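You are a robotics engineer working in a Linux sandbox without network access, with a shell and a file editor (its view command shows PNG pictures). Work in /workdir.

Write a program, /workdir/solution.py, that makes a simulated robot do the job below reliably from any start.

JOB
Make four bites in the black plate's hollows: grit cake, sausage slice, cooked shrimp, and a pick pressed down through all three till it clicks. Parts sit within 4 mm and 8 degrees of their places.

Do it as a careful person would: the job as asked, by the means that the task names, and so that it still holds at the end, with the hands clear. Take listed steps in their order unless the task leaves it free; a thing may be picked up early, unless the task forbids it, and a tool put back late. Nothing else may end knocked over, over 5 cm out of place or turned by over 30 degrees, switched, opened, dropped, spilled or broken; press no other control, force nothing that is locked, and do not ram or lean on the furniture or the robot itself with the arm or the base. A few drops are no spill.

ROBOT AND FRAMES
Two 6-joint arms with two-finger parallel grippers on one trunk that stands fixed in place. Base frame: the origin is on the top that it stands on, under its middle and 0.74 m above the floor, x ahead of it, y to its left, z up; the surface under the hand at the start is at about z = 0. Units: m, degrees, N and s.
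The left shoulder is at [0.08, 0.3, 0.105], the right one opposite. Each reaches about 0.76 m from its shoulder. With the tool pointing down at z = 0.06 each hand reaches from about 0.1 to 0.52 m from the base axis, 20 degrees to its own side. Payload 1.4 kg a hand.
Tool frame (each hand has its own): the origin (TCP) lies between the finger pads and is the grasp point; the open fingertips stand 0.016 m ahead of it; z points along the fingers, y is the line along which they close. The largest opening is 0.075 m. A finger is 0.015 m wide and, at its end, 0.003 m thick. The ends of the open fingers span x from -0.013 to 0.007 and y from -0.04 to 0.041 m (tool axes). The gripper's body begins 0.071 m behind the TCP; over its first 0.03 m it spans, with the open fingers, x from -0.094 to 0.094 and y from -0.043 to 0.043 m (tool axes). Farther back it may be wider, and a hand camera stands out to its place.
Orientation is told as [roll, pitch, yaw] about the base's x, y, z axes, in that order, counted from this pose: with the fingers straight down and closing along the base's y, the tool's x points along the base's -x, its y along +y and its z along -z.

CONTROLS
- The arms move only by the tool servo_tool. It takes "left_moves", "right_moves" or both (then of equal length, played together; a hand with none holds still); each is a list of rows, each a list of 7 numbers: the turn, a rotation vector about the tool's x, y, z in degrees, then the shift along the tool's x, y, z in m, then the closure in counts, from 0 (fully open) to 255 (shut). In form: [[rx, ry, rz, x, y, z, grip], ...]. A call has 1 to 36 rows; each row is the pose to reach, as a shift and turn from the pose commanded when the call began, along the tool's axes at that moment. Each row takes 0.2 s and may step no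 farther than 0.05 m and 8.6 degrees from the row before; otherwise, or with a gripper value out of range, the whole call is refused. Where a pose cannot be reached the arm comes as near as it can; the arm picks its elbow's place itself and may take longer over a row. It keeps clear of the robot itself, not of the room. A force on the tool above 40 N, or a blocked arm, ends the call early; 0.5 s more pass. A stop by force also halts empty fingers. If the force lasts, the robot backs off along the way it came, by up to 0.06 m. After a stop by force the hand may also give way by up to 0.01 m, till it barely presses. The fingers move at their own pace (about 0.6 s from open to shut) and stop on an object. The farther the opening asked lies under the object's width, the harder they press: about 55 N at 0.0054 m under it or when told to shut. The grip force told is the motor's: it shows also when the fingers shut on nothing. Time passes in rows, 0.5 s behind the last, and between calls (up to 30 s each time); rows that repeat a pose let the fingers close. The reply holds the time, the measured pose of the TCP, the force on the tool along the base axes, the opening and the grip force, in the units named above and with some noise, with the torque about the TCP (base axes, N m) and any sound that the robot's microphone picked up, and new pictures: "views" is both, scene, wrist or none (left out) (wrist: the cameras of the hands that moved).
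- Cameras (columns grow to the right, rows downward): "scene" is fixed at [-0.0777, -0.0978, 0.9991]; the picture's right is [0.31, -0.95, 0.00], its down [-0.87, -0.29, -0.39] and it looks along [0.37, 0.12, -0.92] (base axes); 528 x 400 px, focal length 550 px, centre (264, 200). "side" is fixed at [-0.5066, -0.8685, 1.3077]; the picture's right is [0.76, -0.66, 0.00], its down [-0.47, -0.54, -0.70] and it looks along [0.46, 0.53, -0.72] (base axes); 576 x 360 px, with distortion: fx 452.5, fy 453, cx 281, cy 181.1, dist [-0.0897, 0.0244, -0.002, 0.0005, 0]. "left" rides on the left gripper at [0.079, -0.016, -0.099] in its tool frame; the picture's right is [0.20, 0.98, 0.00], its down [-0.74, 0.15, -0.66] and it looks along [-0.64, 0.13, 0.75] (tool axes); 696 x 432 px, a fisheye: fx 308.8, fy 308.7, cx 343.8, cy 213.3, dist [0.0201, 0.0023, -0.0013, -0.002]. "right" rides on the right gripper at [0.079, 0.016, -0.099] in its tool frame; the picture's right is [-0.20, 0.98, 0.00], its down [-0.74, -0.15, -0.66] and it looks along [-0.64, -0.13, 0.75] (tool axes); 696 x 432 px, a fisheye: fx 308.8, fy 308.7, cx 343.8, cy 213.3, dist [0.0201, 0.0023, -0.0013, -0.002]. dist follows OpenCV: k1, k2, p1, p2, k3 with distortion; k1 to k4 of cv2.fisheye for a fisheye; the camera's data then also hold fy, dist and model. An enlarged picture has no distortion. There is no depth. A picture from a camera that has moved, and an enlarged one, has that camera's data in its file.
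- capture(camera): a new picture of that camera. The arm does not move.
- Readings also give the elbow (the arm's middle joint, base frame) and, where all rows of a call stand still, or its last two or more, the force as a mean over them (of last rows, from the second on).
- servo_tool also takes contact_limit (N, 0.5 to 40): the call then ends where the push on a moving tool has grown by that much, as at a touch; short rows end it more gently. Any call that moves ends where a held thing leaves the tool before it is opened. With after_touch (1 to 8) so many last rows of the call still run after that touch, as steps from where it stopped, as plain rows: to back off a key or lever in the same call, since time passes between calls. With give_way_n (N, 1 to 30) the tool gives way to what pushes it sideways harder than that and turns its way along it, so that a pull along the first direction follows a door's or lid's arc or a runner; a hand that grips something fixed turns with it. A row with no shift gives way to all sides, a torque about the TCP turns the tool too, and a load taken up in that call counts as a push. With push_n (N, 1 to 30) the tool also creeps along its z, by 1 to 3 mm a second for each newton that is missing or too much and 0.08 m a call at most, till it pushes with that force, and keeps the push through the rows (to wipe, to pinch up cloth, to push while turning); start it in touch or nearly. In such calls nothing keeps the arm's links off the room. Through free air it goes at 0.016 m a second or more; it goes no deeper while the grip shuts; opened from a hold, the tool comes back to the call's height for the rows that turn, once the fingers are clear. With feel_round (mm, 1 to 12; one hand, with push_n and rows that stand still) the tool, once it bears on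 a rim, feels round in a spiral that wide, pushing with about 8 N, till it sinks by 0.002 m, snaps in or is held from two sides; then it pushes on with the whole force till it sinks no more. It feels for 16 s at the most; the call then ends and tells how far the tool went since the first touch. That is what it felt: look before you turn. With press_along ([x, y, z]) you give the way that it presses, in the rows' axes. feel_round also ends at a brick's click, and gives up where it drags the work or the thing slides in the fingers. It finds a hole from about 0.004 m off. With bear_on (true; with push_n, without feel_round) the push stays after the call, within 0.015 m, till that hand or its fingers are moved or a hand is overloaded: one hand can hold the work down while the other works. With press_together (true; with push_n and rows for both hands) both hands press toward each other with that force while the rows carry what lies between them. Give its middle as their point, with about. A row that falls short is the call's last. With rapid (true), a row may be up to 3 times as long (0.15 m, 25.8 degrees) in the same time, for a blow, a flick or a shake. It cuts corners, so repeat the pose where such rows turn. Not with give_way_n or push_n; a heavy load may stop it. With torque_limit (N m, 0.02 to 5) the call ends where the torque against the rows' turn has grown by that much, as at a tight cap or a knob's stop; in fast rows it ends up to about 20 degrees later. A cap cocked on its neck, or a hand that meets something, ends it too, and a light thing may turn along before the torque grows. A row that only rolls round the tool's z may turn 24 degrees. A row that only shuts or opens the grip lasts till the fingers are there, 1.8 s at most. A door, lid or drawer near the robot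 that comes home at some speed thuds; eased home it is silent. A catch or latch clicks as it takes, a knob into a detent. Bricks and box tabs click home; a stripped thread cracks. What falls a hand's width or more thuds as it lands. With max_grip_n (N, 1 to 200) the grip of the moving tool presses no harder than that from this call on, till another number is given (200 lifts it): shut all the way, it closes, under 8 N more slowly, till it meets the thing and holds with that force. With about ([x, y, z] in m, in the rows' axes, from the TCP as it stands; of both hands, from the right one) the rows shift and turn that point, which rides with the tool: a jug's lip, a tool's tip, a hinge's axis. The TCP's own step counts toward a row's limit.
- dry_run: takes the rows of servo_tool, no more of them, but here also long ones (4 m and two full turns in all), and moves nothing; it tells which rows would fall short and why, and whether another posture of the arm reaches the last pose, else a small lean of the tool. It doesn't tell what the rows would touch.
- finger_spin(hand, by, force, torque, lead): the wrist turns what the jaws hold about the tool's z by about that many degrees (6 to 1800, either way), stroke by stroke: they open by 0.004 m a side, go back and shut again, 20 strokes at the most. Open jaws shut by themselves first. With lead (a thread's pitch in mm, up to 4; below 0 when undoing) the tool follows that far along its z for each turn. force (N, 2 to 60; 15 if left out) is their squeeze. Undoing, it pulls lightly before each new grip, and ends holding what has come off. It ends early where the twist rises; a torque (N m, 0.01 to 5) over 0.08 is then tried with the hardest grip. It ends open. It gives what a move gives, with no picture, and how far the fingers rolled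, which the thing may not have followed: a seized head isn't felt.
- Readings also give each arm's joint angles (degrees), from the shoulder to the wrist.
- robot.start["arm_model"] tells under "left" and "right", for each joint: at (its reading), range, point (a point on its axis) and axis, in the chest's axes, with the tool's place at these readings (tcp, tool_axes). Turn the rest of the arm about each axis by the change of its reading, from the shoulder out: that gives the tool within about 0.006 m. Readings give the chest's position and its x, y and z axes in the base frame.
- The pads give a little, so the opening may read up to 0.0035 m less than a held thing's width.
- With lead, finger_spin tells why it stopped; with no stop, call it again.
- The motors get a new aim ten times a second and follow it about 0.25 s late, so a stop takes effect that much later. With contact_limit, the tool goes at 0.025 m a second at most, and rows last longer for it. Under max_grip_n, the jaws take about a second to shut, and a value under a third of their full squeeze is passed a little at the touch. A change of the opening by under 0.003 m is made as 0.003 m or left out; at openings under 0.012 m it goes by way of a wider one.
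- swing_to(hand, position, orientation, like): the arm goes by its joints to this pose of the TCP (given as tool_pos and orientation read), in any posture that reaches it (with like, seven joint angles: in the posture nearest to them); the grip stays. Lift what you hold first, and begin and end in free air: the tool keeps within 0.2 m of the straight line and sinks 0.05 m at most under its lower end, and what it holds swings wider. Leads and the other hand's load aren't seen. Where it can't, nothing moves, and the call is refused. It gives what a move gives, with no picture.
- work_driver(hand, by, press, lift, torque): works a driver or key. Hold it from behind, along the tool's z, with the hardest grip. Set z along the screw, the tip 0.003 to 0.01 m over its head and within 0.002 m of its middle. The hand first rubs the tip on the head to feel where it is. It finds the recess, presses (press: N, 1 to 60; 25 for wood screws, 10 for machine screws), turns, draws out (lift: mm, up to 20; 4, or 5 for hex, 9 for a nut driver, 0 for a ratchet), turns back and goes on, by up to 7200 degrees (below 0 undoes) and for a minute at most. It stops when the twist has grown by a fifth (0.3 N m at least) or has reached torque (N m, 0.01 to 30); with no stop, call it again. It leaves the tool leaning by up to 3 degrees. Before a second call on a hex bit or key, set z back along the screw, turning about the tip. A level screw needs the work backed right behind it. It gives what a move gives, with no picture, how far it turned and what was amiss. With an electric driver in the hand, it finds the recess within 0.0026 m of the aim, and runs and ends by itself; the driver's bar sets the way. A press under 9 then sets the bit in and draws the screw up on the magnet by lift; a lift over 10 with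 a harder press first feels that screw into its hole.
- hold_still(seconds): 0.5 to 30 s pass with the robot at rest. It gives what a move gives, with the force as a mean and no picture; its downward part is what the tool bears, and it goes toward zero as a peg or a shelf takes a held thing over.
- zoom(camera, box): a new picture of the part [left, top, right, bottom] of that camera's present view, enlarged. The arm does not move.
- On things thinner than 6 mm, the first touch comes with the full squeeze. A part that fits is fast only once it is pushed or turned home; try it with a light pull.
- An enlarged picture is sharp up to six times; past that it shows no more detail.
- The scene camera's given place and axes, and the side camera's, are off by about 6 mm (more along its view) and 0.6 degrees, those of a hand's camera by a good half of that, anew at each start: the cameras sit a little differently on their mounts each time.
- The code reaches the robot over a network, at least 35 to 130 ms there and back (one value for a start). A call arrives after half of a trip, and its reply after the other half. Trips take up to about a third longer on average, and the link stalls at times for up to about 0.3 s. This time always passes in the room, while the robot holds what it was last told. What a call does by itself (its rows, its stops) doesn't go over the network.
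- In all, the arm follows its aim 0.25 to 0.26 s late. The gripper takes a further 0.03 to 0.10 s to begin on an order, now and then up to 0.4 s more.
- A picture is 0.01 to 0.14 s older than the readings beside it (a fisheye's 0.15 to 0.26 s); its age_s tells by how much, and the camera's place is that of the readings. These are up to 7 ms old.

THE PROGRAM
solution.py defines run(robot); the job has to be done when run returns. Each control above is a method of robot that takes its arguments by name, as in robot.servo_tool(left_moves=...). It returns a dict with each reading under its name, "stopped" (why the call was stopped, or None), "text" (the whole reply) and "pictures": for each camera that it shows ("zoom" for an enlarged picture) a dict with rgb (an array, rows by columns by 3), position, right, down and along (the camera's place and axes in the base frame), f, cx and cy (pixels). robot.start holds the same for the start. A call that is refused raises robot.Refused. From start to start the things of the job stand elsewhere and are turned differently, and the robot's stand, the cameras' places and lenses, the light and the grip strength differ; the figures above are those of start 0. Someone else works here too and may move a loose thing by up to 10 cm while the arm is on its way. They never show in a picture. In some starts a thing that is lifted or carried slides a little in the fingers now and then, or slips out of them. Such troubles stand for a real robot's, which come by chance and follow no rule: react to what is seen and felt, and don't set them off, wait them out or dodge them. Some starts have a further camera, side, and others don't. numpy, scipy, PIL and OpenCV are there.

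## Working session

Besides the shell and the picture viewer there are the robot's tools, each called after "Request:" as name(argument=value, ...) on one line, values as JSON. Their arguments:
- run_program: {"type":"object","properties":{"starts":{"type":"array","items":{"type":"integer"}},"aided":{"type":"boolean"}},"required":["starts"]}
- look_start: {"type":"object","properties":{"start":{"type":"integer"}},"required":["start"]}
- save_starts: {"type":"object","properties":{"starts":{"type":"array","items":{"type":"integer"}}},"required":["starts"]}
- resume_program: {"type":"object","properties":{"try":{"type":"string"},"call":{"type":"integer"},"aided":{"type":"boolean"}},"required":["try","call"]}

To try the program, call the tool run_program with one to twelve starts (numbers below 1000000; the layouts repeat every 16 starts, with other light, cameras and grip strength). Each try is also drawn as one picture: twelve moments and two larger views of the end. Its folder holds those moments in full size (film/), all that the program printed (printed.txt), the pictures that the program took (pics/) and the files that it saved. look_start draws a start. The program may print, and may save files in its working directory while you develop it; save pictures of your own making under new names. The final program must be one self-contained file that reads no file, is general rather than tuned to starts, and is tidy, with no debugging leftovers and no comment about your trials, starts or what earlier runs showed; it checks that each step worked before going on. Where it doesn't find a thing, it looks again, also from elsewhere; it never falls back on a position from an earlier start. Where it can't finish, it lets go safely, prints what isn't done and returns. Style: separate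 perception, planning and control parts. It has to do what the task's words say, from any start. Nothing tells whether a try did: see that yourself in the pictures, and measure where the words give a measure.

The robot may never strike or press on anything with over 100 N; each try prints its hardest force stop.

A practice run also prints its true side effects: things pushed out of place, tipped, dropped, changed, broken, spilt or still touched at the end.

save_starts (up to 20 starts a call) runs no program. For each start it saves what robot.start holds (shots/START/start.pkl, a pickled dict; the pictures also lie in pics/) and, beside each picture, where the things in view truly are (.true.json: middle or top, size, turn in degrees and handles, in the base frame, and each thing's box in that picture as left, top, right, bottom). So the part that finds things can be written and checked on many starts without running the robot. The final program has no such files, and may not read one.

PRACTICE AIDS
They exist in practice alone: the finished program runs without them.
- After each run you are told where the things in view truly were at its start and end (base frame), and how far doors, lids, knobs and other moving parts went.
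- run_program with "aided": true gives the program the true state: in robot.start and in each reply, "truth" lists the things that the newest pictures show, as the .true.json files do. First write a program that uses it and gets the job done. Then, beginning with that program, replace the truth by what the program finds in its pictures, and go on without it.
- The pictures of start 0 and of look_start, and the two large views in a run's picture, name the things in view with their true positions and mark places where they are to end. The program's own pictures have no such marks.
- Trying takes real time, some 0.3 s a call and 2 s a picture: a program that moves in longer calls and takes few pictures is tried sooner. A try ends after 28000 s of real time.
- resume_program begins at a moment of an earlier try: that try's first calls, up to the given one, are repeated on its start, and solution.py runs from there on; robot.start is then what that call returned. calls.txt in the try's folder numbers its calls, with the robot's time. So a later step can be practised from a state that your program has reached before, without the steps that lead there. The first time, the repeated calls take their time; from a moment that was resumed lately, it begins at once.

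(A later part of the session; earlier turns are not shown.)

View /workdir/tmp/last4.png

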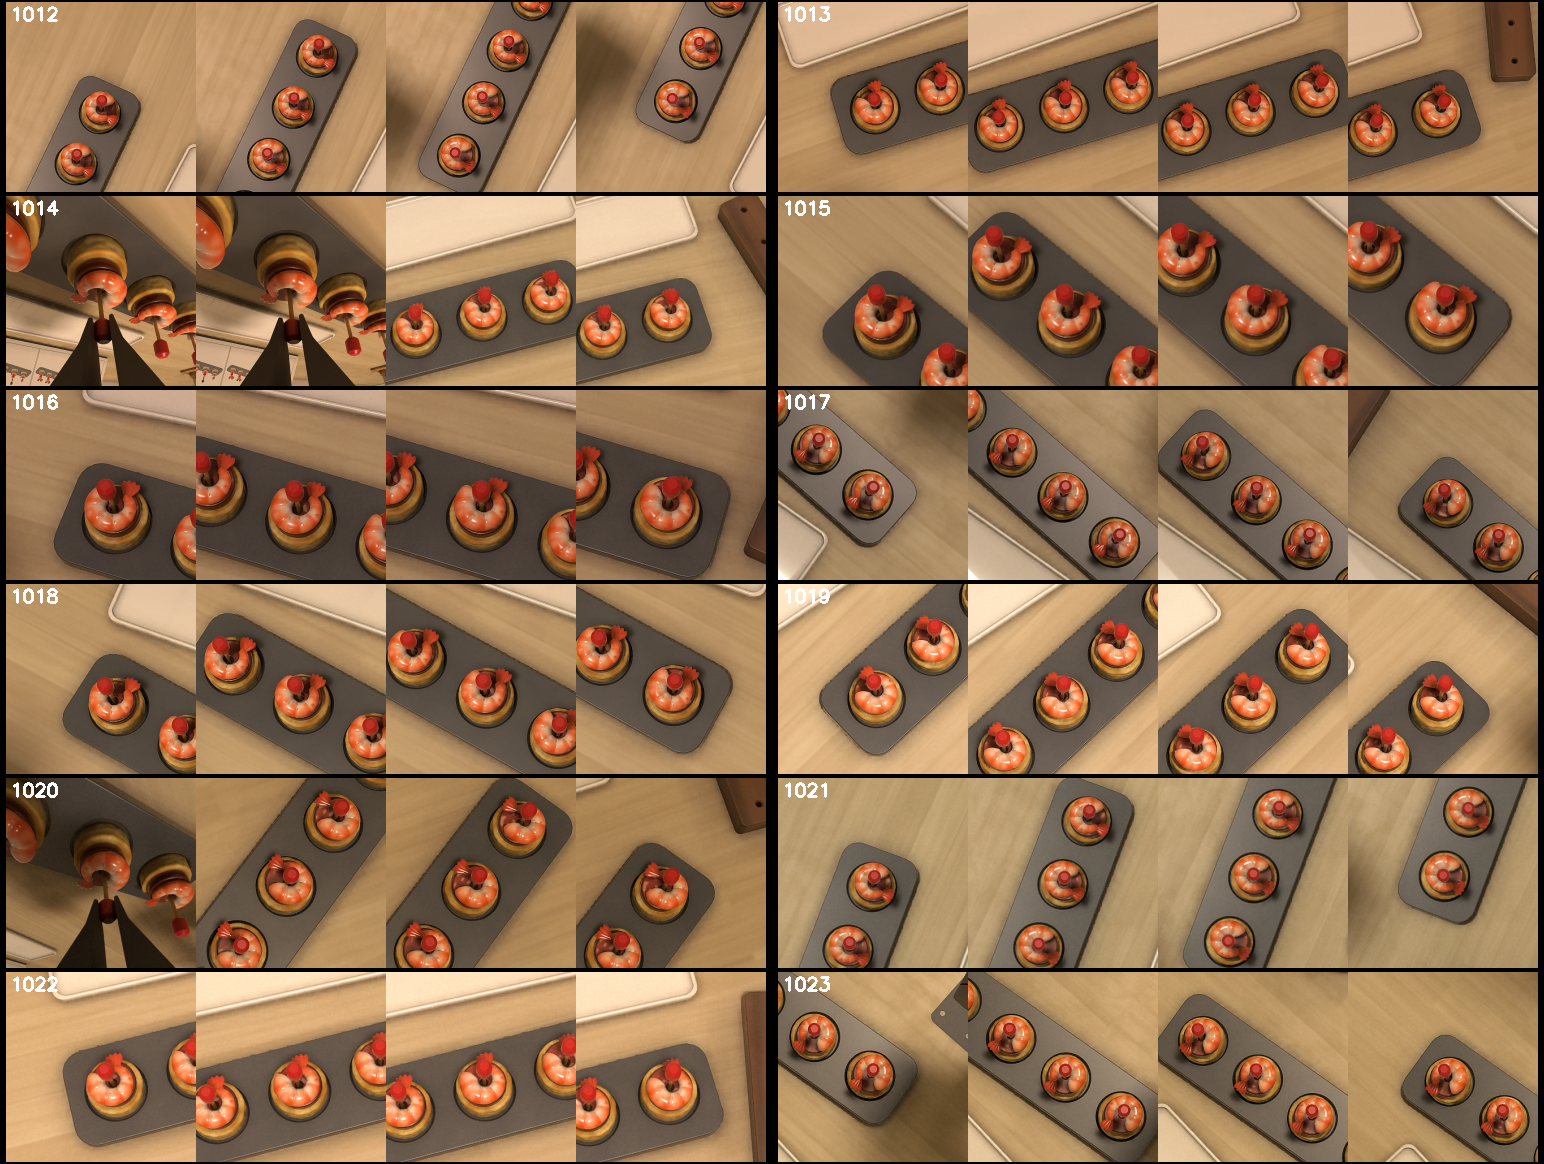

